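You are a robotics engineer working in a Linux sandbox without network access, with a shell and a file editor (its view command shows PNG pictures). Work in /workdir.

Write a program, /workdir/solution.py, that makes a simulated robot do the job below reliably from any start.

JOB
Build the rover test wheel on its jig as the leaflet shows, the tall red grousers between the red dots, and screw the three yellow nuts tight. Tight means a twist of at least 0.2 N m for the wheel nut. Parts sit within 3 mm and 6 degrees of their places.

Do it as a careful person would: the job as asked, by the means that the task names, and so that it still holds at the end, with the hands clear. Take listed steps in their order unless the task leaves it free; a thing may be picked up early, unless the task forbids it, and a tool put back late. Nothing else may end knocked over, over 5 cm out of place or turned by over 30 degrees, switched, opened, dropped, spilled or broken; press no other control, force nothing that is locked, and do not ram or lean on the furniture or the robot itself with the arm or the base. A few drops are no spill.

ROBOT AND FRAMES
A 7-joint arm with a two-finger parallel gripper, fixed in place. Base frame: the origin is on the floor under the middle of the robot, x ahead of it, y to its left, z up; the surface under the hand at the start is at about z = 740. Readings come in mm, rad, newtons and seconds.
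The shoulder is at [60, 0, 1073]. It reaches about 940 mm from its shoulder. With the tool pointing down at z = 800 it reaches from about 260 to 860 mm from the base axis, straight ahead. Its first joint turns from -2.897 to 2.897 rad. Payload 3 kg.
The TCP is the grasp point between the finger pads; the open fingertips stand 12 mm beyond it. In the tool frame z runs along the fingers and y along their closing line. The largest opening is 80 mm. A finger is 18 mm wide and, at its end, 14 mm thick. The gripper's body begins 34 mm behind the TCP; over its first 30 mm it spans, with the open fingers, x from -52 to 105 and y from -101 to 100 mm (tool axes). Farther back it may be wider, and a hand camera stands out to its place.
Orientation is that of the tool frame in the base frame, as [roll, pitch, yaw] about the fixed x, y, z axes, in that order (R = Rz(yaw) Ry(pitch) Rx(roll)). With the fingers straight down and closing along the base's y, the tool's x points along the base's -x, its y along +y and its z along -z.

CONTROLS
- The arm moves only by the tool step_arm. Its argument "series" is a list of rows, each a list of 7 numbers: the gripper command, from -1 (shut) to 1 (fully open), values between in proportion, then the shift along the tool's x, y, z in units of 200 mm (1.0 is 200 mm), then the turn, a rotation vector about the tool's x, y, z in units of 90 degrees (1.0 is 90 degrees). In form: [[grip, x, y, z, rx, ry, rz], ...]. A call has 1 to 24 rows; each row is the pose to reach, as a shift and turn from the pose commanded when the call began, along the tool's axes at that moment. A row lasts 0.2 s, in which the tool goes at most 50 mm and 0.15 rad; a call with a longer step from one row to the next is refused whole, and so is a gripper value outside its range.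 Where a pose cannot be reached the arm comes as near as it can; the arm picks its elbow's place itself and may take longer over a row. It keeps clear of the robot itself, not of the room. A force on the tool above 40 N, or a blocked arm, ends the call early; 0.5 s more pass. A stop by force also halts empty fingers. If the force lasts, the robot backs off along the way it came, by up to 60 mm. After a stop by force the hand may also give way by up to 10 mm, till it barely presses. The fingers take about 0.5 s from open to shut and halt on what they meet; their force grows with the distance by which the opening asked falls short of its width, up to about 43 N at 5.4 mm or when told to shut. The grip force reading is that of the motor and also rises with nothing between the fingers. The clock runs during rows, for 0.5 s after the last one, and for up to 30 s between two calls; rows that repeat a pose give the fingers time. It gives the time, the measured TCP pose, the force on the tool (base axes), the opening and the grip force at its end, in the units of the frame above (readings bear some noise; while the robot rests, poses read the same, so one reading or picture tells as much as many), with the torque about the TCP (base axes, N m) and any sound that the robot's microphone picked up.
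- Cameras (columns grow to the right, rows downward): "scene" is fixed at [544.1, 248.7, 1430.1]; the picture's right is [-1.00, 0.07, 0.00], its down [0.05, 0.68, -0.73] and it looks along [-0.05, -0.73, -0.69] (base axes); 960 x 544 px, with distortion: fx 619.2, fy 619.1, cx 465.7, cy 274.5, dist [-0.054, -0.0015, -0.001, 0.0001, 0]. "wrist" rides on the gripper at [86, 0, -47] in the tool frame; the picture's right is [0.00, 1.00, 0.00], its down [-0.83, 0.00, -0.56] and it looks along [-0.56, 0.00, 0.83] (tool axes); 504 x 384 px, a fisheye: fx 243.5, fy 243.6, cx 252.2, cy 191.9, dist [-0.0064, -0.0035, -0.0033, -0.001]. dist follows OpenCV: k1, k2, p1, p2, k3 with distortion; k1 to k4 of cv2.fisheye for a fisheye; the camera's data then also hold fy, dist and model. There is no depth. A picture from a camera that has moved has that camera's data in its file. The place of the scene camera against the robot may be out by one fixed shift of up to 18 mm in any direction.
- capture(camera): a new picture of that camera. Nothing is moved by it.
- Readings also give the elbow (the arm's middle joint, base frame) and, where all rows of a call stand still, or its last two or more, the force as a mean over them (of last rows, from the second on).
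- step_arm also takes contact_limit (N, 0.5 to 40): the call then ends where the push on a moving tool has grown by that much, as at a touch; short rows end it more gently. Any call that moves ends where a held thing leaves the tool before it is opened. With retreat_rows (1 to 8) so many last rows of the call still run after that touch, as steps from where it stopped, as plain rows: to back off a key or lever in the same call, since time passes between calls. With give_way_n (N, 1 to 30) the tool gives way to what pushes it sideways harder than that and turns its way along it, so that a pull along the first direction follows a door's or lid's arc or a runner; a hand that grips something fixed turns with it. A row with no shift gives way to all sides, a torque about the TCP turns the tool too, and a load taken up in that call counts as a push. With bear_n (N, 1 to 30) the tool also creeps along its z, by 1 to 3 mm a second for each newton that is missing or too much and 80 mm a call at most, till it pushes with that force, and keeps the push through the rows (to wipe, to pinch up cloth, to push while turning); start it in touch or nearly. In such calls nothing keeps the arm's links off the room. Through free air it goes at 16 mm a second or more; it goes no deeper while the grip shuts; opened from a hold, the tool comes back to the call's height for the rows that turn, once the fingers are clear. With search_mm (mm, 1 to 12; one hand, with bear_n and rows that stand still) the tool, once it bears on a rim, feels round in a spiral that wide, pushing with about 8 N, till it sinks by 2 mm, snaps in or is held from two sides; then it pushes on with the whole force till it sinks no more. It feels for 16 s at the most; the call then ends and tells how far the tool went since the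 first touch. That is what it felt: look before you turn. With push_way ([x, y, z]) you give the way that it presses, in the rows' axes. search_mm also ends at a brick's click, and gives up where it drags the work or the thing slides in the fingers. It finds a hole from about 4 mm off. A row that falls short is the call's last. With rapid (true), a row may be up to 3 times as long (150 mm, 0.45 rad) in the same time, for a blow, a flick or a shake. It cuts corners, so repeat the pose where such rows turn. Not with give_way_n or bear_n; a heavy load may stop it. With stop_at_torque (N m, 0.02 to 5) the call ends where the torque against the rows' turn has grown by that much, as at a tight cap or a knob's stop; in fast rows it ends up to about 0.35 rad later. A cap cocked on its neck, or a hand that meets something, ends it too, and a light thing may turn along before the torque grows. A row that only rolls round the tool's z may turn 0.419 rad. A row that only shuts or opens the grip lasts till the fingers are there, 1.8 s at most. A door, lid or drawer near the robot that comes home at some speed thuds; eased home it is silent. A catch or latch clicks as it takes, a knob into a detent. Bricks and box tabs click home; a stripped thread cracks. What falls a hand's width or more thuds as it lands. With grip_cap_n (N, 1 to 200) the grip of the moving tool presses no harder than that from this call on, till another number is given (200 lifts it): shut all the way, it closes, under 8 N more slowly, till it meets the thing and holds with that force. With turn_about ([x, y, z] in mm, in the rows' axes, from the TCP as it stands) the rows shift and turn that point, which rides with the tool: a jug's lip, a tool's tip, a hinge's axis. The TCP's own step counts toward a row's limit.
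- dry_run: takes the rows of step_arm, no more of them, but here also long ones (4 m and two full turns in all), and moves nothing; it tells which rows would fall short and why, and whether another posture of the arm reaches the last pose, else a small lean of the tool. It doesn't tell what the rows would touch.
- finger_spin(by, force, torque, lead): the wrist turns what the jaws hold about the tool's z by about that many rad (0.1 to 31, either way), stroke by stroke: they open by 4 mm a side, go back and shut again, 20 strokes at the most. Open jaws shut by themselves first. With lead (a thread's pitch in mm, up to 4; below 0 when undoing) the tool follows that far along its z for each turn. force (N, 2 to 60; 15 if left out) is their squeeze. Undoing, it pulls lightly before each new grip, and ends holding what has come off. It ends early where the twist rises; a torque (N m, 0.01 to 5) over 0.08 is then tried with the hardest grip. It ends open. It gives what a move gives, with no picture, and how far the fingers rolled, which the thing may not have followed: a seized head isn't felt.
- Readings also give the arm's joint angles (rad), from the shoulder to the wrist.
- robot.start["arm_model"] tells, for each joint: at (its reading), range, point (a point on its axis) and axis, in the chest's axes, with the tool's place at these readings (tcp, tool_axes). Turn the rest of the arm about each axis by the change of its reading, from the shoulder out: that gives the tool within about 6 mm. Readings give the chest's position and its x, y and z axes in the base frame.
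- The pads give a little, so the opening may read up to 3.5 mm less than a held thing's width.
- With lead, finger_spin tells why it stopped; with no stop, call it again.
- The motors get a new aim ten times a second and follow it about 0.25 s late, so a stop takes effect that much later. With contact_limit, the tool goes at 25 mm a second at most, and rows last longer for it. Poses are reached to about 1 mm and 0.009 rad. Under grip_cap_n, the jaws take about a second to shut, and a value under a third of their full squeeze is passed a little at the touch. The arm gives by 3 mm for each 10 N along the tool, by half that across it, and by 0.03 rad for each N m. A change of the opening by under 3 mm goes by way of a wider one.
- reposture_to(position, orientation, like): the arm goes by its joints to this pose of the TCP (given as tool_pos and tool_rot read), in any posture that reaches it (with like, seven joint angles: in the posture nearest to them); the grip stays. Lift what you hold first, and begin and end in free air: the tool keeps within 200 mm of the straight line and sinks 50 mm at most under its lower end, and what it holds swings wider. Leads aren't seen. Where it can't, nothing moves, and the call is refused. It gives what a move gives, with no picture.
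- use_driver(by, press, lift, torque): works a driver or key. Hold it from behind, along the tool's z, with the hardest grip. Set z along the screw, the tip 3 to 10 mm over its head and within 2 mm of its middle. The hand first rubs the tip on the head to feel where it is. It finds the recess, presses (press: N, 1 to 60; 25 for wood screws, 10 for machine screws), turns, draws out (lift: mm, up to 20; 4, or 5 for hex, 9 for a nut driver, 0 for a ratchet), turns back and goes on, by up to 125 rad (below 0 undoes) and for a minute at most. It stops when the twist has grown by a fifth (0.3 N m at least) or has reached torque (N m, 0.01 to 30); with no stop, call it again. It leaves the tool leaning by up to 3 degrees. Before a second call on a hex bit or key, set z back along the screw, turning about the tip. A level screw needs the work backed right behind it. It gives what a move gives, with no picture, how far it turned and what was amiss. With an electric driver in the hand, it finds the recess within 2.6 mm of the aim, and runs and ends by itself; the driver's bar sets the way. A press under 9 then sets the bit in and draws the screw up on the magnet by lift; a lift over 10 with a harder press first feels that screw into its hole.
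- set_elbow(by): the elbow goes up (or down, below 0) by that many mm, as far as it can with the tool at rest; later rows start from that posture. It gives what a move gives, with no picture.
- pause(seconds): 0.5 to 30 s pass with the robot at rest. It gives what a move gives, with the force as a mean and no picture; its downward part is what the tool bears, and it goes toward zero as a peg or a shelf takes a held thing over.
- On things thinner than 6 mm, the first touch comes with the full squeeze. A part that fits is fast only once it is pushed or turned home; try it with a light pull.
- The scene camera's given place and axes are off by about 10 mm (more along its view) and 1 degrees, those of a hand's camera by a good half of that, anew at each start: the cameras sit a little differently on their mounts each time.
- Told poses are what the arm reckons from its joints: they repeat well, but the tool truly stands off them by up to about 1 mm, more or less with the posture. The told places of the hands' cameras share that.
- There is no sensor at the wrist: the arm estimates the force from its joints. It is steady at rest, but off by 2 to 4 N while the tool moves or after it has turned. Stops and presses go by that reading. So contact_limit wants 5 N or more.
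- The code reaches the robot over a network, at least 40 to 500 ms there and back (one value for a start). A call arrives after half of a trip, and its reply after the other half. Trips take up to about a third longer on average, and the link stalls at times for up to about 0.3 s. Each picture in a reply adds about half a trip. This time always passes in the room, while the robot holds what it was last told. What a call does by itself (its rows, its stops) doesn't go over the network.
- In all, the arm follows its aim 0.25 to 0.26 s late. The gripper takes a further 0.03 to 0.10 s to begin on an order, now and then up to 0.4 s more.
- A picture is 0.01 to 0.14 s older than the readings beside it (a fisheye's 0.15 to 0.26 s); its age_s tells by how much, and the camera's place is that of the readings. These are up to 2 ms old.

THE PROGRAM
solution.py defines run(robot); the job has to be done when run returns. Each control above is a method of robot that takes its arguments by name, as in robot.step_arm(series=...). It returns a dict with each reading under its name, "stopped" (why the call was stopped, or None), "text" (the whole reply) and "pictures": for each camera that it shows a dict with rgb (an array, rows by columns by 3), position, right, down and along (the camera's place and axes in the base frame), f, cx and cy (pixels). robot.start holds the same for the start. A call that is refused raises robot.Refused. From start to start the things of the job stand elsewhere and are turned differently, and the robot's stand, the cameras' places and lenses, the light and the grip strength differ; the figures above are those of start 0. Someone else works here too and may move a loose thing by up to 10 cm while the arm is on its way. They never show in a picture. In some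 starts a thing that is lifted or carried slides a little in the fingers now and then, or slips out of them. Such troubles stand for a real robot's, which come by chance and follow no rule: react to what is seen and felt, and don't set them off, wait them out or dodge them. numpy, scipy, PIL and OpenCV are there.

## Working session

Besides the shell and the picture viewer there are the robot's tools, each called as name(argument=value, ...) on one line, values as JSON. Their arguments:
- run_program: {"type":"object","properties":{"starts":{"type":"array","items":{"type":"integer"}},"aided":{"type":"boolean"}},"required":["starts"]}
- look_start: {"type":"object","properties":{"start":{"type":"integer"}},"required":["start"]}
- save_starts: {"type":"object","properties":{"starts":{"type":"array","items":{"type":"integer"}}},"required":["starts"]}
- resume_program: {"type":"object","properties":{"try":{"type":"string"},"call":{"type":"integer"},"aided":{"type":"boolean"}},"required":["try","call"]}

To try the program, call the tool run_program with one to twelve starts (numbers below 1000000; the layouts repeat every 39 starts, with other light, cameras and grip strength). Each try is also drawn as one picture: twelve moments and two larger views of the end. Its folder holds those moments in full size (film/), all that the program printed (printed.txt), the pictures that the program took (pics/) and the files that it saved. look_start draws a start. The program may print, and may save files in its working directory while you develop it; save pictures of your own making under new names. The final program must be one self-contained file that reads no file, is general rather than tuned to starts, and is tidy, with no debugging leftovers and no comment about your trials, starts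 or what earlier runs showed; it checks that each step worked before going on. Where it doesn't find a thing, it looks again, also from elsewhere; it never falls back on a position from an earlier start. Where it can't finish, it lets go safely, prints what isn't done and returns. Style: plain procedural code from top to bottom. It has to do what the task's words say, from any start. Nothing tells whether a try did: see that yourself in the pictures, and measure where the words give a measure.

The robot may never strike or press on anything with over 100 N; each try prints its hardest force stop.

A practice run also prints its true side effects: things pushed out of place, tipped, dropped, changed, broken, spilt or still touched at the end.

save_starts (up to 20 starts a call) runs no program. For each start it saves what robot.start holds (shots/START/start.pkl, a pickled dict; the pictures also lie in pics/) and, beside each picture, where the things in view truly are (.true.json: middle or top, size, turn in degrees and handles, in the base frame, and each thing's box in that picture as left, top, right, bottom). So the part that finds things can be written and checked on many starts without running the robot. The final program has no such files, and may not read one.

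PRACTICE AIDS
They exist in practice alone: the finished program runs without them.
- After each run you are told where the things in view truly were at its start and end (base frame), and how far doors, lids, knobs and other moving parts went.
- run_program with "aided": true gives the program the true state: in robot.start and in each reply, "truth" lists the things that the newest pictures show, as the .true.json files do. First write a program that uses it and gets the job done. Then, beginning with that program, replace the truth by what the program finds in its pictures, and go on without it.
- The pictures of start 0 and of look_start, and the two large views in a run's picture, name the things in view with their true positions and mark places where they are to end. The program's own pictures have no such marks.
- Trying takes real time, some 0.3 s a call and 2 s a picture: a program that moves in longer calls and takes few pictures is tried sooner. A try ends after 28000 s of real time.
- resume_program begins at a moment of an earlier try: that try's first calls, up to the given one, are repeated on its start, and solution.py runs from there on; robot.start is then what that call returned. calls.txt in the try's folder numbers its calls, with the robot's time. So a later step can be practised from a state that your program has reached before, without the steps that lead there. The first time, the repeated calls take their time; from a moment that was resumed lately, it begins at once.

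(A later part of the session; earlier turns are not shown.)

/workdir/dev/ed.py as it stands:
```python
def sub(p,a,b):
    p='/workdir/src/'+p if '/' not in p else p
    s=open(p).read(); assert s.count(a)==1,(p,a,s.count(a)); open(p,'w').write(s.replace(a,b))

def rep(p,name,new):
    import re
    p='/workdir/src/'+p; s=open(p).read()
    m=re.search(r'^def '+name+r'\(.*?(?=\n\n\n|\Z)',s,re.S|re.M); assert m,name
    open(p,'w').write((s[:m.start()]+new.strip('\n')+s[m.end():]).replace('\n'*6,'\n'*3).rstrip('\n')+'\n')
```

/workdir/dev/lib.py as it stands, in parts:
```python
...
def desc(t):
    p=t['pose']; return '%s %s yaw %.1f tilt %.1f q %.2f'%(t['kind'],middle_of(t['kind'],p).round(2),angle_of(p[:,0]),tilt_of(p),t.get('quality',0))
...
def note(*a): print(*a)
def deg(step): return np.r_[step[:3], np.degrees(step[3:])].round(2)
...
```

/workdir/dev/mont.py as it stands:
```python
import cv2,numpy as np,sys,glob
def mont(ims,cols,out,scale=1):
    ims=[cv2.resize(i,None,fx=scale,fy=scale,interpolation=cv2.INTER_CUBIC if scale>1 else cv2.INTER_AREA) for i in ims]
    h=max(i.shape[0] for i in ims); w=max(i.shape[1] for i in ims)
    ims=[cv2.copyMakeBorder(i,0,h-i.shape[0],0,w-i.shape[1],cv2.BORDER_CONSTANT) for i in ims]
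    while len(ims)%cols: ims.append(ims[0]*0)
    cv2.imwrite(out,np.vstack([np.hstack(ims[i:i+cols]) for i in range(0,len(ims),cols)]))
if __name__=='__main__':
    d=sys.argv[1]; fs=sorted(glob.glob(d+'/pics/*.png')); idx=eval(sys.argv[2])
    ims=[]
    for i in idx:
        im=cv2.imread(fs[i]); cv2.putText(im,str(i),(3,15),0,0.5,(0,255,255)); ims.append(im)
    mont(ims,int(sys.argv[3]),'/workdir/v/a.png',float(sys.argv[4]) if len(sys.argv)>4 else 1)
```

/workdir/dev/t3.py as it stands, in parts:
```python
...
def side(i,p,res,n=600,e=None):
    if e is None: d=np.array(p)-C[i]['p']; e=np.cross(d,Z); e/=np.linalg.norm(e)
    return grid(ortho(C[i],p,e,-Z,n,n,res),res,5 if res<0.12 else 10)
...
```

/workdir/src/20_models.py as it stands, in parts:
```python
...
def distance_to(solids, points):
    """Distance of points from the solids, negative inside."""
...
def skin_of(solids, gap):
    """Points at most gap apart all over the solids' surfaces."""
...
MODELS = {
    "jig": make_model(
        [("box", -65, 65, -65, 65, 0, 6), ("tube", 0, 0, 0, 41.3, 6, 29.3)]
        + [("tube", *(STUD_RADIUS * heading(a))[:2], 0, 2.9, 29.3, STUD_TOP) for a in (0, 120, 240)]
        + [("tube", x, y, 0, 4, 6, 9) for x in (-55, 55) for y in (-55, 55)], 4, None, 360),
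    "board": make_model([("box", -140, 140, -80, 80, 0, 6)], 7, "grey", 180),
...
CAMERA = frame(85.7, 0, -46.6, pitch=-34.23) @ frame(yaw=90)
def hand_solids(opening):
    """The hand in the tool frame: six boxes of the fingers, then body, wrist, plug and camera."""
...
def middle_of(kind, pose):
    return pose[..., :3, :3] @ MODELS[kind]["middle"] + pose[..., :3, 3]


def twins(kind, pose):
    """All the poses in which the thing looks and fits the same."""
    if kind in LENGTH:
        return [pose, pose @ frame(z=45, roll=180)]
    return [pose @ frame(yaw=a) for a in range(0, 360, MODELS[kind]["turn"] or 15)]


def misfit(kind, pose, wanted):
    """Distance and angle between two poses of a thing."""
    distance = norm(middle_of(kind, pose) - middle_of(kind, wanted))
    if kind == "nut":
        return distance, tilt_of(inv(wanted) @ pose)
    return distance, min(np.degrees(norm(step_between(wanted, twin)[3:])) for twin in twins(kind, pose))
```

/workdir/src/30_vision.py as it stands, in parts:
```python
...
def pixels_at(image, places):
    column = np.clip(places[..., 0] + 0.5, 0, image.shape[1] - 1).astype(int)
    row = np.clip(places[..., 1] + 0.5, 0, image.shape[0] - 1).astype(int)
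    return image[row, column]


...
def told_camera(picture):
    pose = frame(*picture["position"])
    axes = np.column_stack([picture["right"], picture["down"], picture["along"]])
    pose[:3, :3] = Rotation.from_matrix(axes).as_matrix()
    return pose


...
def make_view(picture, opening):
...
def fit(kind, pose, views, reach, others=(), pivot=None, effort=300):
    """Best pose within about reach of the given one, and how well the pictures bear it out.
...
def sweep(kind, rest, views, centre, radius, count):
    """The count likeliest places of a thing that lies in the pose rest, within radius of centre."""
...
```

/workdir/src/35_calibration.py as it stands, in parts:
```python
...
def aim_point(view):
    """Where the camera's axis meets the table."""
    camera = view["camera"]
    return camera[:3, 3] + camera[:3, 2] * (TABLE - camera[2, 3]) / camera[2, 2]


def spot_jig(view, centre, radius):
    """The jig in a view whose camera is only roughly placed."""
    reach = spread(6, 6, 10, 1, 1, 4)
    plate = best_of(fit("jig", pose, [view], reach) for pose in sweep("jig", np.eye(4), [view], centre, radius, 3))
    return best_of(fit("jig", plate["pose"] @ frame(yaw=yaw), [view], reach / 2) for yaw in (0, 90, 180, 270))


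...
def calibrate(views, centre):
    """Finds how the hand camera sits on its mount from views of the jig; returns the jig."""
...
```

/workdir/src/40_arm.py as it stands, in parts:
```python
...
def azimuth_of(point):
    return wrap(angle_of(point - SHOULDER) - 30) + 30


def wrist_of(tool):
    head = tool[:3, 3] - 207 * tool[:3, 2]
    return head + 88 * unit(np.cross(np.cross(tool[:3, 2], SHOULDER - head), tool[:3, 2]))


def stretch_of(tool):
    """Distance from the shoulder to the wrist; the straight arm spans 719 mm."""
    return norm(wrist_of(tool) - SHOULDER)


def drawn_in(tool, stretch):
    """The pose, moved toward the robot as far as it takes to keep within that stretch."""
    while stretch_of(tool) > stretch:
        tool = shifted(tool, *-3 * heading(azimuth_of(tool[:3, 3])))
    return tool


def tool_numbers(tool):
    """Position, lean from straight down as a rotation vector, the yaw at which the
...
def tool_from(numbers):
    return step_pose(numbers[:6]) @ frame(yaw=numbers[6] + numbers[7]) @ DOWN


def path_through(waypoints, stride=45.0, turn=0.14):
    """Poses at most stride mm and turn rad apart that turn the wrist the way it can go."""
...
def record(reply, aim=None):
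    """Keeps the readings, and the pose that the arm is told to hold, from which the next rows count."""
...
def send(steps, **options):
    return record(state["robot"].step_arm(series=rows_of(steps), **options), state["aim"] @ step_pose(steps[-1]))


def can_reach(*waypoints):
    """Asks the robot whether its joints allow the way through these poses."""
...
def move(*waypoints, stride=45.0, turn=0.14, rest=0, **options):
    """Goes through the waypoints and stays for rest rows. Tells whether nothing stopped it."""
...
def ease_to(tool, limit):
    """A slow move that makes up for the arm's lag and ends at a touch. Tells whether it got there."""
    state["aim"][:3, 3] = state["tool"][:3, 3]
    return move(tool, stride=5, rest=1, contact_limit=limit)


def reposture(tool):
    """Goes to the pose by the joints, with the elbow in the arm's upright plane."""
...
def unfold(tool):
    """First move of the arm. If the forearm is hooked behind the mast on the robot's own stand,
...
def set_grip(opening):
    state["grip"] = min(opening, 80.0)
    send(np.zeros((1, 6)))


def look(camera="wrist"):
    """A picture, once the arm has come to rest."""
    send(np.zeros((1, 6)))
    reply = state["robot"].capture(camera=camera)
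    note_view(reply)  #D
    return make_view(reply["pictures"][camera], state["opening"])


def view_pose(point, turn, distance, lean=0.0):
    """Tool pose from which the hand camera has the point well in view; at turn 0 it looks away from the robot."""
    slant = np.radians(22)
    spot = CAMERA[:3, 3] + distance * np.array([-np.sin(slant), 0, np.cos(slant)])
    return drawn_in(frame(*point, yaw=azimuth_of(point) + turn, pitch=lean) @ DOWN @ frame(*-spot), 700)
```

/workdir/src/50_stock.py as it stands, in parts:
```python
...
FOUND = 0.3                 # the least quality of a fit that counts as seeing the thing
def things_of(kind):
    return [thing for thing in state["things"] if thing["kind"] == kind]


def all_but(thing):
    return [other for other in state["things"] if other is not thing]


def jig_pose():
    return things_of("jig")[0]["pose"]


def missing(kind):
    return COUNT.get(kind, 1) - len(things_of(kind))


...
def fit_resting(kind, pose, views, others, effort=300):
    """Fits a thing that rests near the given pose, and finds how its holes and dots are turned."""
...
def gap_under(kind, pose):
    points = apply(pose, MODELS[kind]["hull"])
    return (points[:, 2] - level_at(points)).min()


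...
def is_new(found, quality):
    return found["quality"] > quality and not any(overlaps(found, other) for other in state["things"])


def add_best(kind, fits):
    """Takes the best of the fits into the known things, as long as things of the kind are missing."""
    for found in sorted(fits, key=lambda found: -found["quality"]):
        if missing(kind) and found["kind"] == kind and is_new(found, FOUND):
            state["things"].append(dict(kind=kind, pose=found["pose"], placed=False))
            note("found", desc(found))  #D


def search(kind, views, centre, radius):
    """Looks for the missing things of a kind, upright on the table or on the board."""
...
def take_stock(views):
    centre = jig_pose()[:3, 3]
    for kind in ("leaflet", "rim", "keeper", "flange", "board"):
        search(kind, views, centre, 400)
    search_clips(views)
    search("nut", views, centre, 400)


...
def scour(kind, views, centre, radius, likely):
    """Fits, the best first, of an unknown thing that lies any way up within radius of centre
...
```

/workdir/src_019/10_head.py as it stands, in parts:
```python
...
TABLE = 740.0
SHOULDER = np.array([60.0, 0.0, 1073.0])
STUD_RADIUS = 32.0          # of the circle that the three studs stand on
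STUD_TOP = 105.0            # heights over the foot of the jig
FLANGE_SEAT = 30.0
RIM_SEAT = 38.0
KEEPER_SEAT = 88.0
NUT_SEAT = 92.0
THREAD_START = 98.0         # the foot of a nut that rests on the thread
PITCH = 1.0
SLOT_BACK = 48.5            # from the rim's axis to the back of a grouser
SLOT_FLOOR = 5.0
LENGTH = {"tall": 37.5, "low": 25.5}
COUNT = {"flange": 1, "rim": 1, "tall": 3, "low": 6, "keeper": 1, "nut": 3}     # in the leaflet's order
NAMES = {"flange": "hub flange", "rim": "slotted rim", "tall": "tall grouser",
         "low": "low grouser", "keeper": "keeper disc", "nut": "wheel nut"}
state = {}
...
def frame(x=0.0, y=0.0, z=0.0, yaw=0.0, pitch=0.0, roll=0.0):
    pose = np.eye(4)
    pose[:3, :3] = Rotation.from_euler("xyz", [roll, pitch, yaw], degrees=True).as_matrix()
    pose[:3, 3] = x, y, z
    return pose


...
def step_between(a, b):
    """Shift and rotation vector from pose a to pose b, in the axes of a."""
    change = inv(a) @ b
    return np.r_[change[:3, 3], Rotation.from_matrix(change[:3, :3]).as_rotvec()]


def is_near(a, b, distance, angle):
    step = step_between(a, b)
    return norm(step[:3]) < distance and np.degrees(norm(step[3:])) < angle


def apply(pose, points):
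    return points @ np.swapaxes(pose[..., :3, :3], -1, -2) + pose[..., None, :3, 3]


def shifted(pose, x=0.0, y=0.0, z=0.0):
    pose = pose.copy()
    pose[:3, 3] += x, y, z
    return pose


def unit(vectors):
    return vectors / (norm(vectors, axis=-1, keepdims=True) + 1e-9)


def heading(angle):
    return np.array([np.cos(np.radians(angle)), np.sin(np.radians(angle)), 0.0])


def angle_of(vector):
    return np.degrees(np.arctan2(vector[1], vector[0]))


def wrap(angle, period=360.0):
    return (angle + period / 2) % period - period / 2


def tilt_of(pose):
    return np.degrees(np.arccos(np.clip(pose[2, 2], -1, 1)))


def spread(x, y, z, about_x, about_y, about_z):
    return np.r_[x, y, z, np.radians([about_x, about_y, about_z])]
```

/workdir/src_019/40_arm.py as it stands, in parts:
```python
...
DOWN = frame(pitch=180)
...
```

```bash
cd /workdir && cat > src/60_plan.py <<'E'
# ---------------------------------------------------------------- choosing grips and places

def grouser_grips(length):
    """By the blade, from back to tip, and, for one that lies, from end to end."""
    return ([((23, 0, 40), heading(90), 3, 0), ((23, 0, 40), heading(-90), 3, 2.5)]
            + [((length / 2, 0, z), heading(a), length, dislike)
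               for a in (0, 180) for z, dislike in ((44, 4), (37, 4.5), (22.5, 5))]
            + [((x, 0, 22.5), (0, 0, side), 45, 4) for side in (-1, 1) for x in (4, length - 7)])


# Each grip: point for the TCP, closing line, width, and how little it is liked.
GRIPS = {
    "flange": [((0, 0, 23), heading(a), 27.5, 0) for a in range(0, 120, 15)],
    "rim": [((-51.7, 0, 46), heading(a), 16.7, 0) for a in (0, 180)],
    "keeper": [((0, 0, 19.2), heading(a), 25, 0) for a in range(0, 120, 15)],
    "nut": [((0, 0, 26), heading(0), 25, 0), ((0, 0, 20), heading(0), 25, 1)],
    **{kind: grouser_grips(length) for kind, length in LENGTH.items()},
}
# The way from the first touch to the seat, and how much of it a part may slide down by itself.
DEPTH = {"flange": STUD_TOP - FLANGE_SEAT, "rim": STUD_TOP - RIM_SEAT, "keeper": STUD_TOP - KEEPER_SEAT,
         "nut": STUD_TOP - THREAD_START, "tall": 45.0, "low": 45.0}
SLIDE = {"flange": 45, "rim": 20, "keeper": 6, "nut": 0, "tall": 33, "low": 33}
PLAY = 13.0                 # the fingers open this much wider than the grip, or half of it where room is short
FINGERS = skin_of(hand_solids(0.1)[:6], 2.5)
BODY = skin_of(hand_solids(0.1)[6:], 7)
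WRIST = skin_of([("tube", 0, 0, 0, 70, -70, -70)], 8)


def is_on_jig(kind, pose):
    return norm((middle_of(kind, pose) - jig_pose()[:3, 3])[:2]) < 75


def height_maps(things):
    """Heights of the table and the things on a 1 mm grid about the jig, widened by several margins."""
    heights = np.full((1200, 1200), TABLE, np.float32)
    for thing in things:
        points = apply(thing["pose"], MODELS[thing["kind"]]["skin"])
        column, row = np.clip(points[:, :2] - jig_pose()[:2, 3] + 600.5, 0, 1199).astype(int).T
        np.maximum.at(heights, (row, column), points[:, 2].astype(np.float32))
    return {margin: cv2.dilate(heights, cv2.getStructuringElement(cv2.MORPH_ELLIPSE, (2 * margin + 1,) * 2))
            for margin in (1, 4, 12)}


def depth_in(heights, points):
    return (pixels_at(heights, points[:, :2] - jig_pose()[:2, 3] + 600) - points[:, 2]).max()


def rise_of(tool, opening, maps, margins=(1, 4)):
    """How much higher the hand has to be to clear everything."""
    fingers = FINGERS + np.sign(FINGERS) * [0, opening / 2, 0]
    return max(depth_in(maps[margins[0]], apply(tool, fingers)) + 0.5,
               depth_in(maps[margins[1]], apply(tool, BODY)) + 3, depth_in(maps[12], WRIST + wrist_of(tool)))


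def strain_of(tool, slack=0):
    """How little the arm likes a pose."""
    numbers, stretch = tool_numbers(tool), stretch_of(tool)
    lean = np.degrees(norm(numbers[3:6]))
    if stretch > 712 + slack or lean > 66 + slack:
        return np.inf
    outward = np.degrees(np.arcsin(tool[:3, 2] @ heading(azimuth_of(tool[:3, 3]))))
    return (lean / 10 + max(0, abs(numbers[7]) - 135 + lean) / 12 + max(0, stretch - 695) / 8
            + max(0, outward - (stretch - 350) / 7) / 10)


def seats_for(kind):
    """The places on the wheel that still lack a part of the kind."""
    if kind in LENGTH:
        seats = [rim["pose"] @ frame(yaw=a) @ frame(SLOT_BACK, 0, SLOT_FLOOR) for rim in things_of("rim")
                 for a in range(0, 360, 40) if (a % 120 == 0) == (kind == "tall")]
    elif kind == "nut":
        seats = [jig_pose() @ frame(yaw=a) @ frame(STUD_RADIUS, 0, THREAD_START) for a in (0, 120, 240)]
    else:
        seats = [jig_pose() @ frame(z=STUD_TOP - DEPTH[kind])]
    return [seat for seat in seats if not any(
        thing["placed"] and misfit(kind, thing["pose"], seat)[0] < 15 for thing in things_of(kind))]


def seat_near(kind, pose):
    return min((twin for seat in seats_for(kind) for twin in twins(kind, seat)),
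               key=lambda twin: norm(step_between(twin, pose) * [1, 1, 1, 30, 30, 30]))


def free_spots(thing, maps):
    """The roomiest places of the table between the things of the job, not too far from the thing."""
    room = cv2.distanceTransform((maps[1] < TABLE + 2).astype(np.uint8), cv2.DIST_L2, 3)
    spots = []
    for x, y in itertools.product(range(-300, 301, 30), repeat=2):
        spot = jig_pose()[:3, 3] + [x, y, 0]
        is_inside = cv2.pointPolygonTest(state["ground"], spot[:2], False) > 0
        if is_inside and room[y + 600, x + 600] > MODELS[thing["kind"]]["size"]:
            awkward = max(0, abs(norm((spot - SHOULDER)[:2]) - 570) - 100)
            spots.append((awkward - min(room[y + 600, x + 600], 100) + norm(spot - thing["pose"][:3, 3]) / 5, *spot))
    return [np.array(spot[1:]) for spot in sorted(spots)[:3]]


def places_for(thing, maps):
    """For each way that the thing can rest, the upright one first, a list of such poses on the table."""
    kind, spots = thing["kind"], free_spots(thing, maps)
    rests = [shifted(rest, *-middle_of(kind, rest)[:2]) for rest in MODELS[kind]["rests"]]
    return [[frame(*spot, yaw) @ rest for spot in spots for yaw in range(0, 360, 30)] for rest in rests]


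def plan_put(kind, hold, opening, goals, maps, slack=0, bound=np.inf, via=()):
    """Cost and goal for a thing that has the pose hold in the tool frame; no goal if none is cheaper than bound."""
    best = bound, None
    if not goals:
        return best
    fall = SLIDE[kind] if is_on_jig(kind, goals[0]) else 15 * (tilt_of(goals[0]) > 60)
    turns = sorted(twins(kind, np.eye(4)), key=lambda turn: (goals[0] @ turn @ inv(hold))[2, 2])
    poses = [goal @ turn for goal in goals for turn in (turns if is_on_jig(kind, goal) else turns[:1])]
    for strain, pose in sorted(((strain_of(pose @ inv(hold), slack), pose) for pose in poses), key=lambda pair: pair[0]):
        if strain >= best[0]:
            break
        rise = max(0.0, rise_of(pose @ inv(hold), opening, maps))
        if rise <= fall + slack and strain + rise / 10 < best[0] and can_reach(*via, pose @ inv(hold)):
            best = strain + rise / 10 - 0.2, pose
    return best


def grips_on(thing):
    """Cost, tool pose and width of each way to take the thing, the likeliest first."""
    kind, grips = thing["kind"], []
    for pose in twins(kind, thing["pose"]):
        for point, direction, width, dislike in GRIPS[kind]:
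            across = pose[:3, :3] @ direction
            if abs(across[2]) > 0.35 or kind in LENGTH and pose[2, 2] < -0.7:
                continue
            if abs(across[2]) < 0.2 and tilt_of(pose) > 60:
                across = unit(across * [1, 1, 0])
            down = unit(across * across[2] - [0, 0, 1])
            upright = frame(*apply(pose, point)[0])
            upright[:3, :3] = np.column_stack([np.cross(across, down), across, down])
            detour = norm(step_between(state["aim"], upright)[3:]) / 10
            for lean in range(-50, 51, 5):
                tool = upright @ frame(pitch=lean)
                grips.append((dislike + detour + strain_of(tool), tool, width))
    return sorted(grips, key=lambda grip: grip[0])


def bites(kind, hold, width):
    """Whether both pads get hold of the thing, and nothing else of the hand meets it."""
    points = apply(hold, MODELS[kind]["skin"])
    x, y, z = points.T
    y = y[(abs(x) < 8.3) & (z < 11.3) & (abs(y) < width / 2 + 20)]
    return len(y) and abs(np.ptp(y) - width) < 1.5 and distance_to(hand_solids(width)[6:], points[::5]).min() > 2


def plan_pick(thing, goals, maps):
    """Tool pose, width and opening of the best grip by which the thing can be brought to a goal, or None."""
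    kind, best_cost, best = thing["kind"], np.inf, None
    shallowest = 5 if any(is_on_jig(kind, goal) for goal in goals) else 20
    for (cost, tool, width), play in itertools.product(grips_on(thing), (PLAY, PLAY / 2)):
        if cost >= best_cost:
            break
        rise = max(0.0, rise_of(tool, width + play, maps))
        tool = shifted(tool, z=rise)
        hold = inv(tool) @ thing["pose"]
        if rise <= shallowest and all(bites(kind, shifted(hold, *slip * tool[:3, :3].T @ unit(tool[:3, 0] * [1, 1, 0])), width)
                                      for slip in (-3, 3)):
            cost += rise / 3 + (PLAY - play) / 4 + np.clip(rise_of(tool, width + play, maps, (4, 12)), 0, 1)
            strain, goal = plan_put(kind, hold, width + play, goals, maps, bound=best_cost - cost, via=[tool])
            if goal is not None:
                best_cost, best = cost + strain, (tool, width, width + play)
    note("plan", desc(thing), "cost %.1f" % best_cost, best and np.array([*best[1:], np.degrees(np.arcsin(best[0][2, 0])), tool_numbers(best[0])[7], stretch_of(best[0])]).round())  #D
    return best
E
cat > src/70_handling.py <<'E'
# ---------------------------------------------------------------- handling the parts
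# state["held"] is the thing in the fingers, state["hold"] its pose in the tool frame,
# state["width"] its width there and state["loose"] the opening that frees it.

def way_to(goal):
    """Poses from here to the goal, all within reach; a grouser is led round the wheel, not over it."""
    way = [state["aim"], goal]
    if is_near(*way, 60, 20):
        return way
    berth = 100 if state["held"] and state["held"]["kind"] in LENGTH else 0
    for _ in range(3):
        for k in range(len(way) - 1, 0, -1):
            pose = tool_from((tool_numbers(way[k - 1]) + tool_numbers(way[k])) / 2)
            outward = (pose - jig_pose())[:2, 3]
            way.insert(k, shifted(pose, *unit(outward) * max(0, berth - norm(outward))))
    return [way[0]] + [drawn_in(pose, 712) for pose in way[1:-1]] + [goal]


def travel(goal):
    """Goes up, across and down to the pose, no higher than it takes to clear all that is known."""
    held = state["held"]
    maps = height_maps(all_but(held))
    way = way_to(goal)
    top = max(TABLE + 75, state["aim"][2, 3], goal[2, 3])
    for pose in path_through(way, 12):
        top = max(top, pose[2, 3] + rise_of(pose, max(state["opening"], state["grip"]), maps, (12, 12)) + 8)
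        if held:
            load = apply(pose @ state["hold"], MODELS[held["kind"]]["skin"][::7])
            top = max(top, pose[2, 3] + depth_in(maps[12], load) + 12)
    way = [shifted(pose, z=top - pose[2, 3]) for pose in way]
    return move(way[0], *way, goal, stride=35, turn=0.148, rest=1)


def straighten_arm():
    """Brings the elbow back up when it has swung far to one side."""
    if abs(state["joints"][2]) > 0.7:
        numbers = tool_numbers(state["aim"]) * [1, 1, 0, 0, 0, 0, 1, 0.7] + [0, 0, TABLE + 230, 0, 0, 0, 0, 0]
        travel(drawn_in(tool_from(numbers), 650))
        reposture(state["aim"])


def forget(thing):
    """Strikes off a thing that is no longer where it was, so that it is looked for there."""
    state["things"], state["lost"] = all_but(thing), middle_of(thing["kind"], thing["pose"])
    note("LOST", desc(thing))  #D


def confirm(thing, views):
    """Fits a loose thing anew where it was last seen. Tells whether the last view still shows it there."""
    found = fit_resting(thing["kind"], thing["pose"], views, all_but(thing))
    shares = [fit(thing["kind"], found["pose"], [view], spread(0.3, 0.3, 0.3, 0, 0, 0), all_but(thing), effort=0)["quality"]
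              for view in views]
    note("confirm", desc(found), np.round(shares, 2), deg(step_between(thing["pose"], found["pose"]))[[0, 1, 2, 5]])  #D
    if shares[-1] < 0.8 * FOUND:
        forget(thing)
        return False
    thing["pose"] = found["pose"]
    return True


def pick_up(thing, tool, width, opening):
    """Takes a loose thing by the planned grip, with two looks on the way down. Tells whether it is held."""
    planned, hold = thing["pose"], inv(tool) @ thing["pose"]
    state["grip"] = opening
    if not travel(shifted(tool, z=75)):
        return False
    lies_flat = thing["kind"] in LENGTH and abs(planned[2, 1]) > 0.9
    views = []
    for height in (28, -2 * lies_flat):
        views.append(look())
        if not confirm(thing, views) or not is_near(thing["pose"], planned, 8, 8):
            return False
        tool = thing["pose"] @ inv(hold)
        ease_to(shifted(tool, z=height), 7)
    note("at grip", deg(step_between(tool, state["tool"])))  #D
    if is_near(state["tool"], tool, 3.5, 3):
        set_grip(0)
        if abs(state["opening"] - width + 0.6) < 1.7:
            error = step_between(state["tool"], tool)
            state.update(held=thing, width=width, loose=opening, hold=shifted(hold, x=error[0], z=error[2]))
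            return True
        set_grip(opening)
    forget(thing)
    return False


def is_holding():
    return state["opening"] > state["width"] / 3


def gauge_hold(view):
    """Measures how the held thing sits in the fingers: as it was taken, slid down, or moved in some other way."""
    kind, tool = state["held"]["kind"], view["tool"]
    plumb = tool @ frame(pitch=np.degrees(np.arctan2(-tool[2, 0], -tool[2, 2])))
    guesses = ((spread(0.8, 0.5, 0.8, 0.7, 1.5, 0.7), 0, 1.7), (spread(0.8, 0.5, 12, 0.7, 3, 0.7), 200, 1.4),
               (spread(7, 0.5, 10, 1, 20, 1), 300, 1.0))
    fits = [(fit(kind, tool @ state["hold"], [view], reach, pivot=plumb, effort=effort), odds)
            for reach, effort, odds in guesses]
    found = max(fits, key=lambda pair: pair[0]["quality"] * pair[1])[0]
    note("hold", *["%s%.2f %s" % ("*" * (f is found), f["quality"], deg(f["step"])[[0, 1, 2, 4]].round(1)) for f, _ in fits])  #D
    state["hold"] = inv(tool) @ found["pose"]


def let_go():
    """Opens the fingers; a thing that has left them before is lost."""
    thing, state["held"] = state["held"], None
    thing["pose"] = state["tool"] @ state["hold"]
    if not is_holding():
        forget(thing)
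    set_grip(state["loose"])


def refit_rim(view):
    """The rim has a little play on the studs."""
    rim = things_of("rim")[0]
    found = fit("rim", rim["pose"], [view], spread(0.5, 0.5, 0.1, 0.05, 0.05, 0.7), all_but(rim), effort=0)
    note("rim", "%.2f" % found["quality"], deg(found["step"])[[0, 1, 5]])  #D
    if found["quality"] > FOUND:
        rim["pose"] = found["pose"]


def feel_for_hole():
    reply = send(np.zeros((2, 6)), bear_n=5, search_mm=3, push_way=(-state["aim"][2, :3]).tolist())
    return "sank" in (reply["stopped"] or "")


def push_in(tool, depth, rise):
    """Lowers the held part from over its seat, where the hand would have the pose tool, till it is
    rise over it. Where it meets an edge, it feels for the hole. Tells whether it went in."""
    def height():
        return state["tool"][2, 3] - tool[2, 3]

    enough = max(rise + 2, depth / 2)
    ease_to(shifted(tool, z=depth + 4), 8)
    note("over", deg(step_between(shifted(tool, z=depth + 4), state["tool"])), "rise %.1f" % rise)  #D
    is_free = is_holding() and ease_to(shifted(tool, z=max(depth - 8, rise)), 7)
    for _ in range(3):
        if not is_holding() or not is_free and (height() < enough or not feel_for_hole()) or height() < rise + 1.5:
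            break
        is_free = move(shifted(state["aim"], z=rise - height()), stride=5, contact_limit=14)
    note("in", (state["tool"] - tool)[:3, 3].round(2))  #D
    return height() < enough


def insert():
    """Brings the held part to its seat, as far down as the hand can go with it. Tells whether it went in."""
    thing, kind = state["held"], state["held"]["kind"]
    maps = height_maps(all_but(thing))
    seat = plan_put(kind, state["hold"], state["loose"], seats_for(kind), maps, slack=3)[1]
    for _ in range(4):
        if seat is None or not travel(shifted(seat @ inv(state["hold"]), z=DEPTH[kind] + 16)):
            break
        view = look()
        if not is_holding():
            break
        gauge_hold(view)
        if kind in LENGTH:
            thing["pose"] = state["tool"] @ state["hold"]
            refit_rim(view)
            seat = seat_near(kind, seat)
        tool = seat @ inv(state["hold"])
        if is_near(state["aim"], shifted(tool, z=DEPTH[kind] + 16), 9, 4):
            if push_in(tool, DEPTH[kind], max(0.0, rise_of(tool, state["loose"], maps))):
                return True
            note("BLOCKED")  #D
            ease_to(shifted(state["tool"], z=tool[2, 3] + DEPTH[kind] + 6 - state["tool"][2, 3]), 30)
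    return False


def set_down(choices):
    """Puts the held thing down in a pose from the first list of choices that serves."""
    kind = state["held"]["kind"]
    maps = height_maps(all_but(state["held"]))
    for goals in choices:
        goal = plan_put(kind, state["hold"], state["loose"], goals, maps, slack=3)[1] if is_holding() else None
        if goal is not None and travel(shifted(goal @ inv(state["hold"]), z=25)):
            gauge_hold(look())
            tool = goal @ inv(state["hold"])
            if strain_of(tool, 8) < np.inf:
                ease_to(shifted(tool, z=max(rise_of(tool, state["loose"], maps) - 2, -1.5)), 6)
                return goal
    return None


def roll(angle, lead=0.0, **options):
    """Turns the hand about its own axis. Tells whether nothing stopped it."""
    turns = np.radians(np.linspace(0, angle, int(abs(angle) / 23) + 2)[1:])
    return not send([np.r_[0, 0, lead * turn / (2 * np.pi), 0, 0, turn] for turn in turns], **options)["stopped"]


def over_nut(nut, height, twist):
    """Tool pose in line with the nut's stud, for a nut whose foot is at that height on the jig."""
    studs = apply(jig_pose(), np.array([STUD_RADIUS * heading(a) + [0, 0, height + 28] for a in (0, 120, 240)]))
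    stud = min(studs, key=lambda point: norm(point - nut["pose"][:3, 3]))
    return frame(*stud, yaw=azimuth_of(stud) + 48 + twist) @ DOWN


def tighten():
    """Turns the nut between the fingers till it takes the torque. Tells whether it did."""
    for _ in range(3):
        reply = record(state["robot"].finger_spin(by=4 * np.pi, force=60, torque=TORQUE, lead=PITCH))
        if reply["stopped"]:
            break
    set_grip(25 + PLAY)
    return "rose to the torque" in (reply["stopped"] or "")


def screw_on(nut):
    """Runs a nut that rests on its thread, between the open fingers, down with the wrist and tightens it."""
    twist = tool_numbers(state["aim"])[7]
    move(over_nut(nut, THREAD_START, twist))
    roll(twist - 140)
    ease_to(over_nut(nut, THREAD_START, 140), 10)
    for _ in range(7):
        set_grip(0)
        is_running = state["opening"] > 20 and roll(280, PITCH, stop_at_torque=0.25)
        set_grip(34)
        if not is_running:
            break
        roll(-280)
    return tighten()
E
cat > src/80_run.py <<'E'
# ---------------------------------------------------------------- the job

def look_at(point, *stands):
    """Views of a point; each stand is the turn, distance and lean of one view."""
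    views = []
    for stand in stands:
        pose = view_pose(point, *stand)
        state["grip"] = 80.0
        if state["things"]:
            travel(shifted(pose, z=max(0, rise_of(pose, 80, height_maps(state["things"]), (12, 12)) + 10)))
        else:
            move(pose, rest=1)
        views.append(look())
    return views


def look_round(point, distance):
    """Three views of a point, from where the wheel doesn't hide it."""
    toward = angle_of(jig_pose()[:3, 3] - point) - azimuth_of(point)
    turns = sorted((toward - 85, toward, toward + 85), key=lambda turn: wrap(turn - 48))
    if tool_numbers(state["aim"])[7] > wrap(turns[1] - 48):
        turns.reverse()
    return look_at(point, *[(turn, distance) for turn in turns])


def find_work():
    """Finds the jig, calibrates the hand camera on it and finds all the other things."""
    scene = make_view(state["robot"].start["pictures"]["scene"], 80)
    centre = np.r_[spot_jig(scene, aim_point(scene), 500)["pose"][:2, 3], TABLE]
    unfold(view_pose(centre, 0, 340))
    views = [look()]
    centre = np.r_[spot_jig(views[0], centre, 120)["pose"][:2, 3], TABLE + 30]
    views += look_at(centre, (-85, 220), (0, 200, 20), (90, 220), (175, 250))
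    jig = calibrate(views, centre)
    note(desc(jig))  #D
    state["things"] = [dict(kind="jig", pose=jig["pose"], placed=True)]
    search("leaflet", views, centre, 400)
    views += look_at(sweep("board", np.eye(4), views, centre, 400, 1)[0][:3, 3], (90, 240), (20, 260))
    take_stock(views)
    for kind in COUNT:
        hunt(kind, all_places())
    feet = np.vstack([apply(thing["pose"], MODELS[thing["kind"]]["hull"]) for thing in state["things"]])
    state["ground"] = cv2.convexHull(feet[feet[:, 2] < TABLE + 10, :2].astype(np.float32))


def all_places():
    """Middles of patches that cover the table round the jig, and the top of the wheel."""
    jig = jig_pose()[:3, 3]
    ring = ((200, 120), (200, 240), (200, 180), (200, 60), (200, 300), (110, 0))
    return [jig + radius * heading(azimuth_of(jig) + angle) for radius, angle in ring] + [jig + [0, 0, 103]]


def hunt(kind, places):
    """Looks about these places for the missing things of a kind, and takes a closer look at what may be one."""
    likely = seats_for(kind) + [clip["pose"] for clip in things_of("clip") if kind in LENGTH]
    size = MODELS[kind]["size"]
    for place in places:
        if not missing(kind):
            return
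        leads = scour(kind, look_round(place, 240), place, 150 if place[2] < TABLE + 60 else 70, likely)
        note("leads", [desc(lead) for lead in leads[:3]])  #D
        spots, fits = [], []
        for lead in leads:
            spot = middle_of(kind, lead["pose"])
            if missing(kind) and len(spots) < 3 and is_new(lead, 0.8 * FOUND) and all(norm(spot - s) > size for s in spots):
                spots.append(spot)
                fits += scour(kind, look_round(spot, 110 + 1.5 * size), spot, 20, likely)[:1]
                note("close", desc(fits[-1]), "pitch %.0f" % np.degrees(np.arcsin(-fits[-1]["pose"][2, 0])))  #D
                add_best(kind, [found for found in fits if found["quality"] > 1.5 * FOUND])
        add_best(kind, fits)


def height_over(seat, thing, views):
    """Fits a part that was let go on the wheel, and tells how far it stands over its seat."""
    kind, half = thing["kind"], DEPTH[thing["kind"]] / 2
    home = fit(kind, seat, views, spread(0.7, 0.7, 0.7, 0.3, 0.3, 1.5), all_but(thing), effort=0)
    high = fit(kind, shifted(seat, z=half), views, spread(0.7, 0.7, half, 2, 2, 2), all_but(thing))
    found = high if high["quality"] > 1.1 * home["quality"] else home
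    height = (middle_of(kind, found["pose"]) - middle_of(kind, seat))[2]
    note("seated?", kind, "home %.2f" % home["quality"], deg(home["step"])[:3], "high %.2f" % high["quality"], deg(step_between(seat, high["pose"])), "-> %.1f mm" % height)  #D
    thing["pose"] = found["pose"]
    return height if found["quality"] > FOUND else np.inf


def is_seated(thing, seat):
    """Looks, if need be from more sides, whether a part has reached its seat."""
    if height_over(seat, thing, [look()]) > 2 and height_over(seat, thing, look_round(seat[:3, 3], 190)) > 2:
        return False
    if thing["kind"] != "rim":
        thing["pose"] = seat
    return True


def finish(thing, seat):
    """Makes sure of a part that was let go at its seat, with the open fingers still round it."""
    is_fast = True
    if thing["kind"] == "nut":
        is_fast = screw_on(thing)
        seat = shifted(seat, z=NUT_SEAT - THREAD_START)
    move(shifted(state["aim"], z=50), stride=15)
    thing["placed"] = is_seated(thing, seat) and is_fast


def advance(thing):
    """One go at putting a loose part on the wheel, or, where no grip serves for that, at standing
    or laying it on a better place. Tells whether there was a way to try."""
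    kind, origin = thing["kind"], thing["pose"]
    maps = height_maps(all_but(thing))
    choices = [seats_for(kind)] + places_for(thing, maps)
    grip = plan_pick(thing, choices[0], maps)
    while not grip and len(choices) > 1:
        choices.pop(0)
        grip = plan_pick(thing, choices[0], maps)
    if not grip:
        return False
    if pick_up(thing, *grip):
        if is_on_jig(kind, choices[0][0]):
            choices.pop(0)
            if insert():
                let_go()
                finish(thing, seat_near(kind, thing["pose"]))
                return True
        goal = set_down(choices + [[origin]])
        let_go()
        if goal is not None:
            thing["pose"] = goal
    move(shifted(state["aim"], z=50), stride=15)
    return True


def build(kind):
    """Puts all parts of a kind on the wheel, fallen ones first. Tells whether they all sit."""
    for _ in range(COUNT[kind] + 20):
        if state["lost"] is not None:
            place, state["lost"] = np.r_[state["lost"][:2], TABLE], None
            hunt(kind, [place] + all_places()[-1:] * int(norm(place - jig_pose()[:3, 3]) < 110))
        if all(thing["placed"] for thing in things_of(kind)):
            hunt(kind, all_places())
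        loose = [thing for thing in things_of(kind) if not thing["placed"]]
        loose.sort(key=lambda thing: norm((thing["pose"] - jig_pose())[:3, 3]) + 500 * abs(thing["pose"][2, 2]))
        note("=====", [desc(thing) for thing in loose[:1]])  #D
        straighten_arm()
        if not any(advance(thing) for thing in loose):
            break
    return not seats_for(kind)


def run(robot):
    mounted = told_camera(robot.start["pictures"]["wrist"]) @ inv(CAMERA)
    state.update(robot=robot, grip=80.0, mount=np.zeros(6), things=[], held=None, lost=None,
                 camera_shift=mounted[:3, 3] - robot.start["tool_pos"])
    record(robot.start)
    find_work()
    for kind in COUNT:
        if not build(kind):
            print("Not done:", NAMES[kind])
            if kind not in LENGTH:
                break
    look_at(jig_pose()[:3, 3] + [0, 0, 70], (50, 220))
E
python3 - <<'E'
exec(open('/workdir/dev/ed.py').read())
sub('10_head.py','PITCH = 1.0\n','PITCH = 1.0\nTORQUE = 0.35               # N m; the job asks for 0.2 at least\n')
E
cat dev/t16.py | head -60
```

```text
from lib import *
import lib
lib.note=lambda *a:None
for n,things in list(pickle.load(open('layouts.pkl','rb')).items())[int(sys.argv[1])::2]:
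    state.update(things=things,aim=view_pose(things[0]['pose'][:3,3],0,300)); s=[]; t0=time.time()
    for kind,cnt in COUNT.items():
        for i in range(cnt):
            loose=sorted([t for t in things_of(kind) if not t['placed']],key=lambda t:norm(t['pose'][:3,3]-jig_pose()[:3,3]))
            for t in loose:
                p=plan_pick(t)
                if p: break
            else:
                s.append(kind.upper()+'-FAIL' if loose else 'none'); continue
            tool,w=p; hold=inv(tool)@t['pose']
            c,seat,rise=plan_put(kind,hold,w+PLAY,height_maps(all_but(t)))
            nb=tool_numbers(tool); lean=np.degrees(norm(nb[3:6])); tw=max(abs(nb[7]),abs(tool_numbers(seat@inv(hold))[7]))
            x=('L' if kind in LENGTH and w>5 else '')+(' l%.0f'%lean if lean>1 else '')+(' r%.0f'%rise if rise>(24 if kind=='flange' else 0.5) else '')+(' tw%.0f'%tw if tw>155 else '')+(' s%.0f'%stretch_of(tool) if stretch_of(tool)>705 else '')
            if x: s.append(kind[:2]+':'+x.strip())
            t.update(pose=seat,placed=True); state['aim']=seat@inv(hold)
    print(n,'%.0fs'%(time.time()-t0),' | '.join(s),flush=True)
```

```bash
cd /workdir/dev && cat > t22.py <<'E'
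from lib import *
import lib
lib.note=lambda *a:None
calls=[0]
def cr(*a): calls[0]+=1; return True
lib.can_reach=cr
rng=np.random.default_rng(int(sys.argv[1]))
from collections import Counter
tot=Counter(); fails=[]
for n,things in list(pickle.load(open('layouts.pkl','rb')).items())[int(sys.argv[1])::2]:
    state.update(things=things,aim=view_pose(things[0]['pose'][:3,3],0,300),held=None); s=[]; t0=time.time()
    feet = np.vstack([apply(thing["pose"], MODELS[thing["kind"]]["hull"]) for thing in state["things"]])
    state["ground"] = cv2.convexHull(feet[feet[:, 2] < TABLE + 10, :2].astype(np.float32))
    rec=[]
    for kind,cnt in COUNT.items():
        for i in range(cnt):
            loose=sorted([t for t in things_of(kind) if not t['placed']],key=lambda t:norm(t['pose'][:3,3]-jig_pose()[:3,3]))
            for t in loose:
                maps=height_maps(all_but(t))
                p=plan_pick(t,seats_for(kind),maps)
                if p: break
            else:
                s.append(kind.upper()+'-FAIL' if loose else 'none'); t.update(pose=seats_for(kind)[0],placed=True); continue
            tool,w,op=p; hold=inv(tool)@t['pose']
            c,seat=plan_put(kind,hold,op,seats_for(kind),maps)
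            rise=rise_of(seat@inv(hold),op,maps)
            nb=tool_numbers(tool); lean=np.degrees(norm(nb[3:6])); tw=max(abs(nb[7]),abs(tool_numbers(seat@inv(hold))[7]))
            x=('L' if kind in LENGTH and w>5 else '')+(' n' if op<w+10 else '')+(' l%.0f'%lean if lean>21 else '')+(' r%.0f'%rise if rise>(30 if kind=='flange' or w>5 and kind in LENGTH else 0.5) else '')+(' tw%.0f'%tw if tw>155 else '')
            if x and x!='L': s.append(kind[:2]+':'+x.strip())
            if (kind in LENGTH or kind=='nut') and rng.random()<0.35:
                a,b=middle_of(kind,t['pose']),middle_of(kind,seat)
                low=height_maps([o for o in things if o['kind'] in('board','clip')])[1]
                for _ in range(100):
                    P=a+(b-a)*rng.uniform(0,1)+rng.normal(0,30,3)
                    yaw=rng.uniform(0,360)
                    pitches=[68,] if kind=='nut' and rng.random()<.6 else [180] if kind=='nut' else [-90] if rng.random()<.3 else range(-40,25,2)
                    best=None
                    for pit in pitches:
                        r=frame(yaw=yaw)@frame(pitch=pit,roll=0 if kind=='nut' else 90); r=shifted(r,*(P-middle_of(kind,r)))
                        pts=apply(r,MODELS[kind]['skin'])
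                        r=shifted(r,z=max(depth_in(low,pts),-gap_under(kind,r)))
                        h=apply(r,MODELS[kind]['body']).mean(0)[2]
                        if best is None or h<best[0]: best=h,r,pit
                    pts=apply(best[1],MODELS[kind]['skin'])
                    lf=things_of('leaflet')
                    if all(distance_to(MODELS[o['kind']]['solids'],apply(inv(o['pose']),pts)).min()>-.3 for o in all_but(t) if o['kind']!='clip') and all(apply(inv(o['pose']),pts)[:,0].max()<0 for o in lf): break
                t['pose']=best[1]; t1=time.time(); calls[0]=0
                for k,goals in enumerate([seats_for(kind)]+places_for(t,maps)):
                    g=plan_pick(t,goals,maps)
                    if g: break
                else: k='X'; fails.append((n,kind,best[2],round(norm((middle_of(kind,t['pose'])-jig_pose()[:3,3])[:2])),round(norm((t['pose'][:3,3]-SHOULDER)[:2])),round(middle_of(kind,t['pose'])[2])))
                rec.append('%s%d:%s(%.0fs,%d)'%(kind[0],best[2],k,time.time()-t1,calls[0])); tot[kind[0],k]+=1
            t.update(pose=seat,placed=True); state['aim']=seat@inv(hold)
    print(n,'%.0fs'%(time.time()-t0),' | '.join(s),'  ##',*rec,flush=True)
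print(tot); print(fails)
E
export OMP_NUM_THREADS=1; timeout 560 python3 t22.py 0 > /tmp/o0 2>&1 & timeout 560 python3 t22.py 1 > /tmp/o1 2>&1; wait; sort -n /tmp/o0 /tmp/o1
```

```text
0 6s ta:tw168   ## t0:2(2s,2) l0:2(2s,1)
Counter({('l', 2): 17, ('l', 0): 6, ('l', 1): 6, ('t', 2): 6, ('t', 'X'): 4, ('n', 0): 4, ('l', 'X'): 4, ('n', 3): 4, ('n', 'X'): 3, ('t', 3): 3, ('t', 1): 3, ('n', 2): 2, ('n', 4): 1, ('t', 0): 1, ('l', 3): 1})
Counter({('l', 2): 20, ('t', 2): 9, ('l', 1): 7, ('n', 3): 7, ('l', 0): 7, ('l', 3): 6, ('n', 'X'): 5, ('l', 'X'): 4, ('n', 0): 3, ('n', 2): 2, ('t', 'X'): 2, ('t', 1): 1, ('t', 0): 1})
[(1, 'tall', -6, 77, 636, 747), (3, 'tall', 10, 76, 721, 748), (3, 'low', 8, 70, 740, 750), (3, 'nut', 180, 84, 576, 759), (5, 'low', 24, 147, 645, 757), (5, 'nut', 180, 68, 663, 759), (15, 'low', -90, 65, 661, 759), (25, 'low', 8, 67, 618, 750), (33, 'tall', 0, 106, 650, 748), (37, 'tall', -16, 109, 789, 756), (37, 'nut', 68, 92, 636, 751)]
[(10, 'nut', 180, 86, 626, 753), (14, 'nut', 68, 68, 619, 757), (18, 'low', 8, 107, 598, 750), (22, 'nut', 68, 59, 691, 757), (24, 'low', 8, 68, 659, 750), (26, 'nut', 68, 139, 578, 756), (30, 'tall', 16, 71, 603, 747), (32, 'tall', 16, 91, 641, 747), (32, 'nut', 68, 90, 712, 751), (36, 'low', -90, 58, 683, 759), (36, 'low', -90, 67, 702, 759)]
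1 9s ta:tw163   ## t-6:X(2s,0) l-90:0(0s,1) n180:4(4s,3) n68:0(0s,3)
2 10s ta:L r30 | ta:tw167   ## t-6:2(1s,1) l-90:1(1s,1) l-32:2(1s,1) n180:3(5s,3) n68:0(1s,1)
3 10s ta:tw169   ## t10:X(2s,0) l8:X(2s,0) l-90:0(0s,3) n180:X(4s,0)
4 39s ta:L r30 | ta:tw174   ## t6:2(2s,1) l-90:3(2s,2) l0:0(1s,1) n180:3(33s,6)
5 8s ta:L r30 | lo:tw167   ## t-90:3(1s,2) l24:X(1s,0) l-90:0(0s,5) n180:X(4s,0)
6 11s ta:L r30 | ta:tw168   ## t6:2(1s,1) t-6:2(1s,1) l12:1(5s,3) n68:0(1s,1)
7 6s    ## l8:2(3s,2)
8 12s FLANGE-FAIL | ta:tw171 | ke:l25   ## t12:1(1s,1) l-18:2(2s,1) l-22:2(1s,1) l-90:3(1s,2) l8:1(2s,1) l0:2(3s,1)
9 7s    ## t-90:1(1s,1) l8:2(1s,2) l-34:2(3s,2)
10 7s ta:tw169   ## t-6:2(1s,1) l-90:0(0s,3) n180:X(4s,0)
11 8s ta:tw168   ## t-90:0(0s,1) l8:2(2s,1) l18:1(4s,1)
12 4s lo:r7 | lo:tw164   ## n68:2(1s,1)
13 11s FLANGE-FAIL | ta:tw168   ## t6:1(1s,1) l-90:3(3s,1) l-90:0(0s,2) l-24:2(3s,2) l2:1(2s,1)
14 9s ta:L r30   ## t6:2(1s,1) l8:2(2s,1) l-90:0(0s,1) l-90:0(0s,2) n68:0(2s,1) n68:X(1s,0)
15 27s ta:r3 | ta:tw165 | lo:r7 | lo:l25 r14 | ke:l35   ## t6:2(1s,1) l22:2(1s,3) l-90:X(1s,0) l8:2(1s,1) n180:3(19s,4) n68:0(1s,1)
16 6s lo:r16   ## l-90:3(2s,2) l-8:2(1s,1) l8:1(1s,1)
17 7s    ## t6:2(1s,2) l8:2(1s,1) l8:1(1s,1) n68:2(2s,4)
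18 13s ta:L r30 | ta:tw173 | KEEPER-FAIL   ## l8:X(2s,0) l8:2(1s,1) l8:2(1s,1) n180:3(6s,2)
19 4s ta:tw168   ## l-90:0(0s,1) n68:2(1s,1)
20 40s ke:l25 r6   ## l8:2(1s,1) l-90:3(2s,3) l-8:1(1s,1) n180:3(32s,6)
21 4s lo:tw164   ## t-90:3(1s,2) l-90:0(0s,7)
22 38s ta:tw167   ## l-16:2(1s,4) n68:X(1s,0) n180:3(34s,4)
23 6s ta:L r30   ## t0:2(1s,1) l-22:2(0s,1) l-16:1(2s,1)
24 38s ta:L r30 | ta:tw168   ## l0:2(1s,2) l8:X(2s,0) n180:3(32s,2)
25 8s ta:tw173   ## t-90:3(1s,3) t-90:1(1s,1) t6:2(1s,1) l8:X(2s,0)
26 6s ta:L r30 | ta:tw164   ## l-32:3(1s,2) l-90:0(0s,1) l14:2(1s,1) l-90:0(0s,3) n68:X(1s,0)
27 7s ta:tw173   ## l8:2(1s,2) l8:2(1s,1) l8:1(2s,1)
28 37s ta:tw169 | lo:r16   ## l8:2(1s,1) l-90:0(0s,2) n180:3(33s,4)
29 9s ta:L r30 | ta:tw158 | lo:tw159   ## t6:2(1s,2) l18:2(1s,1) l24:2(2s,1) l22:2(2s,4) n68:0(1s,2)
30 9s ta:L r30 | ta:tw168   ## t6:2(1s,1) t16:X(2s,0) l-90:1(1s,1) l8:2(1s,2) l-8:2(2s,2)
31 8s ta:L r30 | ta:tw163   ## n180:3(6s,2)
32 5s ta:tw169   ## t16:X(2s,0) n68:X(1s,0)
33 30s ta:L r30   ## t0:X(2s,0) n180:3(13s,2) n180:3(12s,2)
34 6s ta:tw160 | lo:r7   ## t-90:0(0s,1) l8:2(1s,2) l8:2(1s,1) l-90:3(1s,3) n68:2(1s,1)
35 6s ta:tw168   ## t-90:2(2s,1) l8:2(1s,2) n68:0(1s,1)
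36 8s FLANGE-FAIL | ta:L r30 | lo:tw166   ## t2:2(1s,1) l-90:X(1s,0) l-90:X(1s,0) l-12:2(2s,1) l8:1(2s,1)
37 8s ta:L r30   ## t-16:X(1s,0) l8:2(2s,2) l-90:1(1s,1) l8:2(1s,1) n68:X(1s,0)
38 5s ta:tw169   ## l0:2(3s,2)
```

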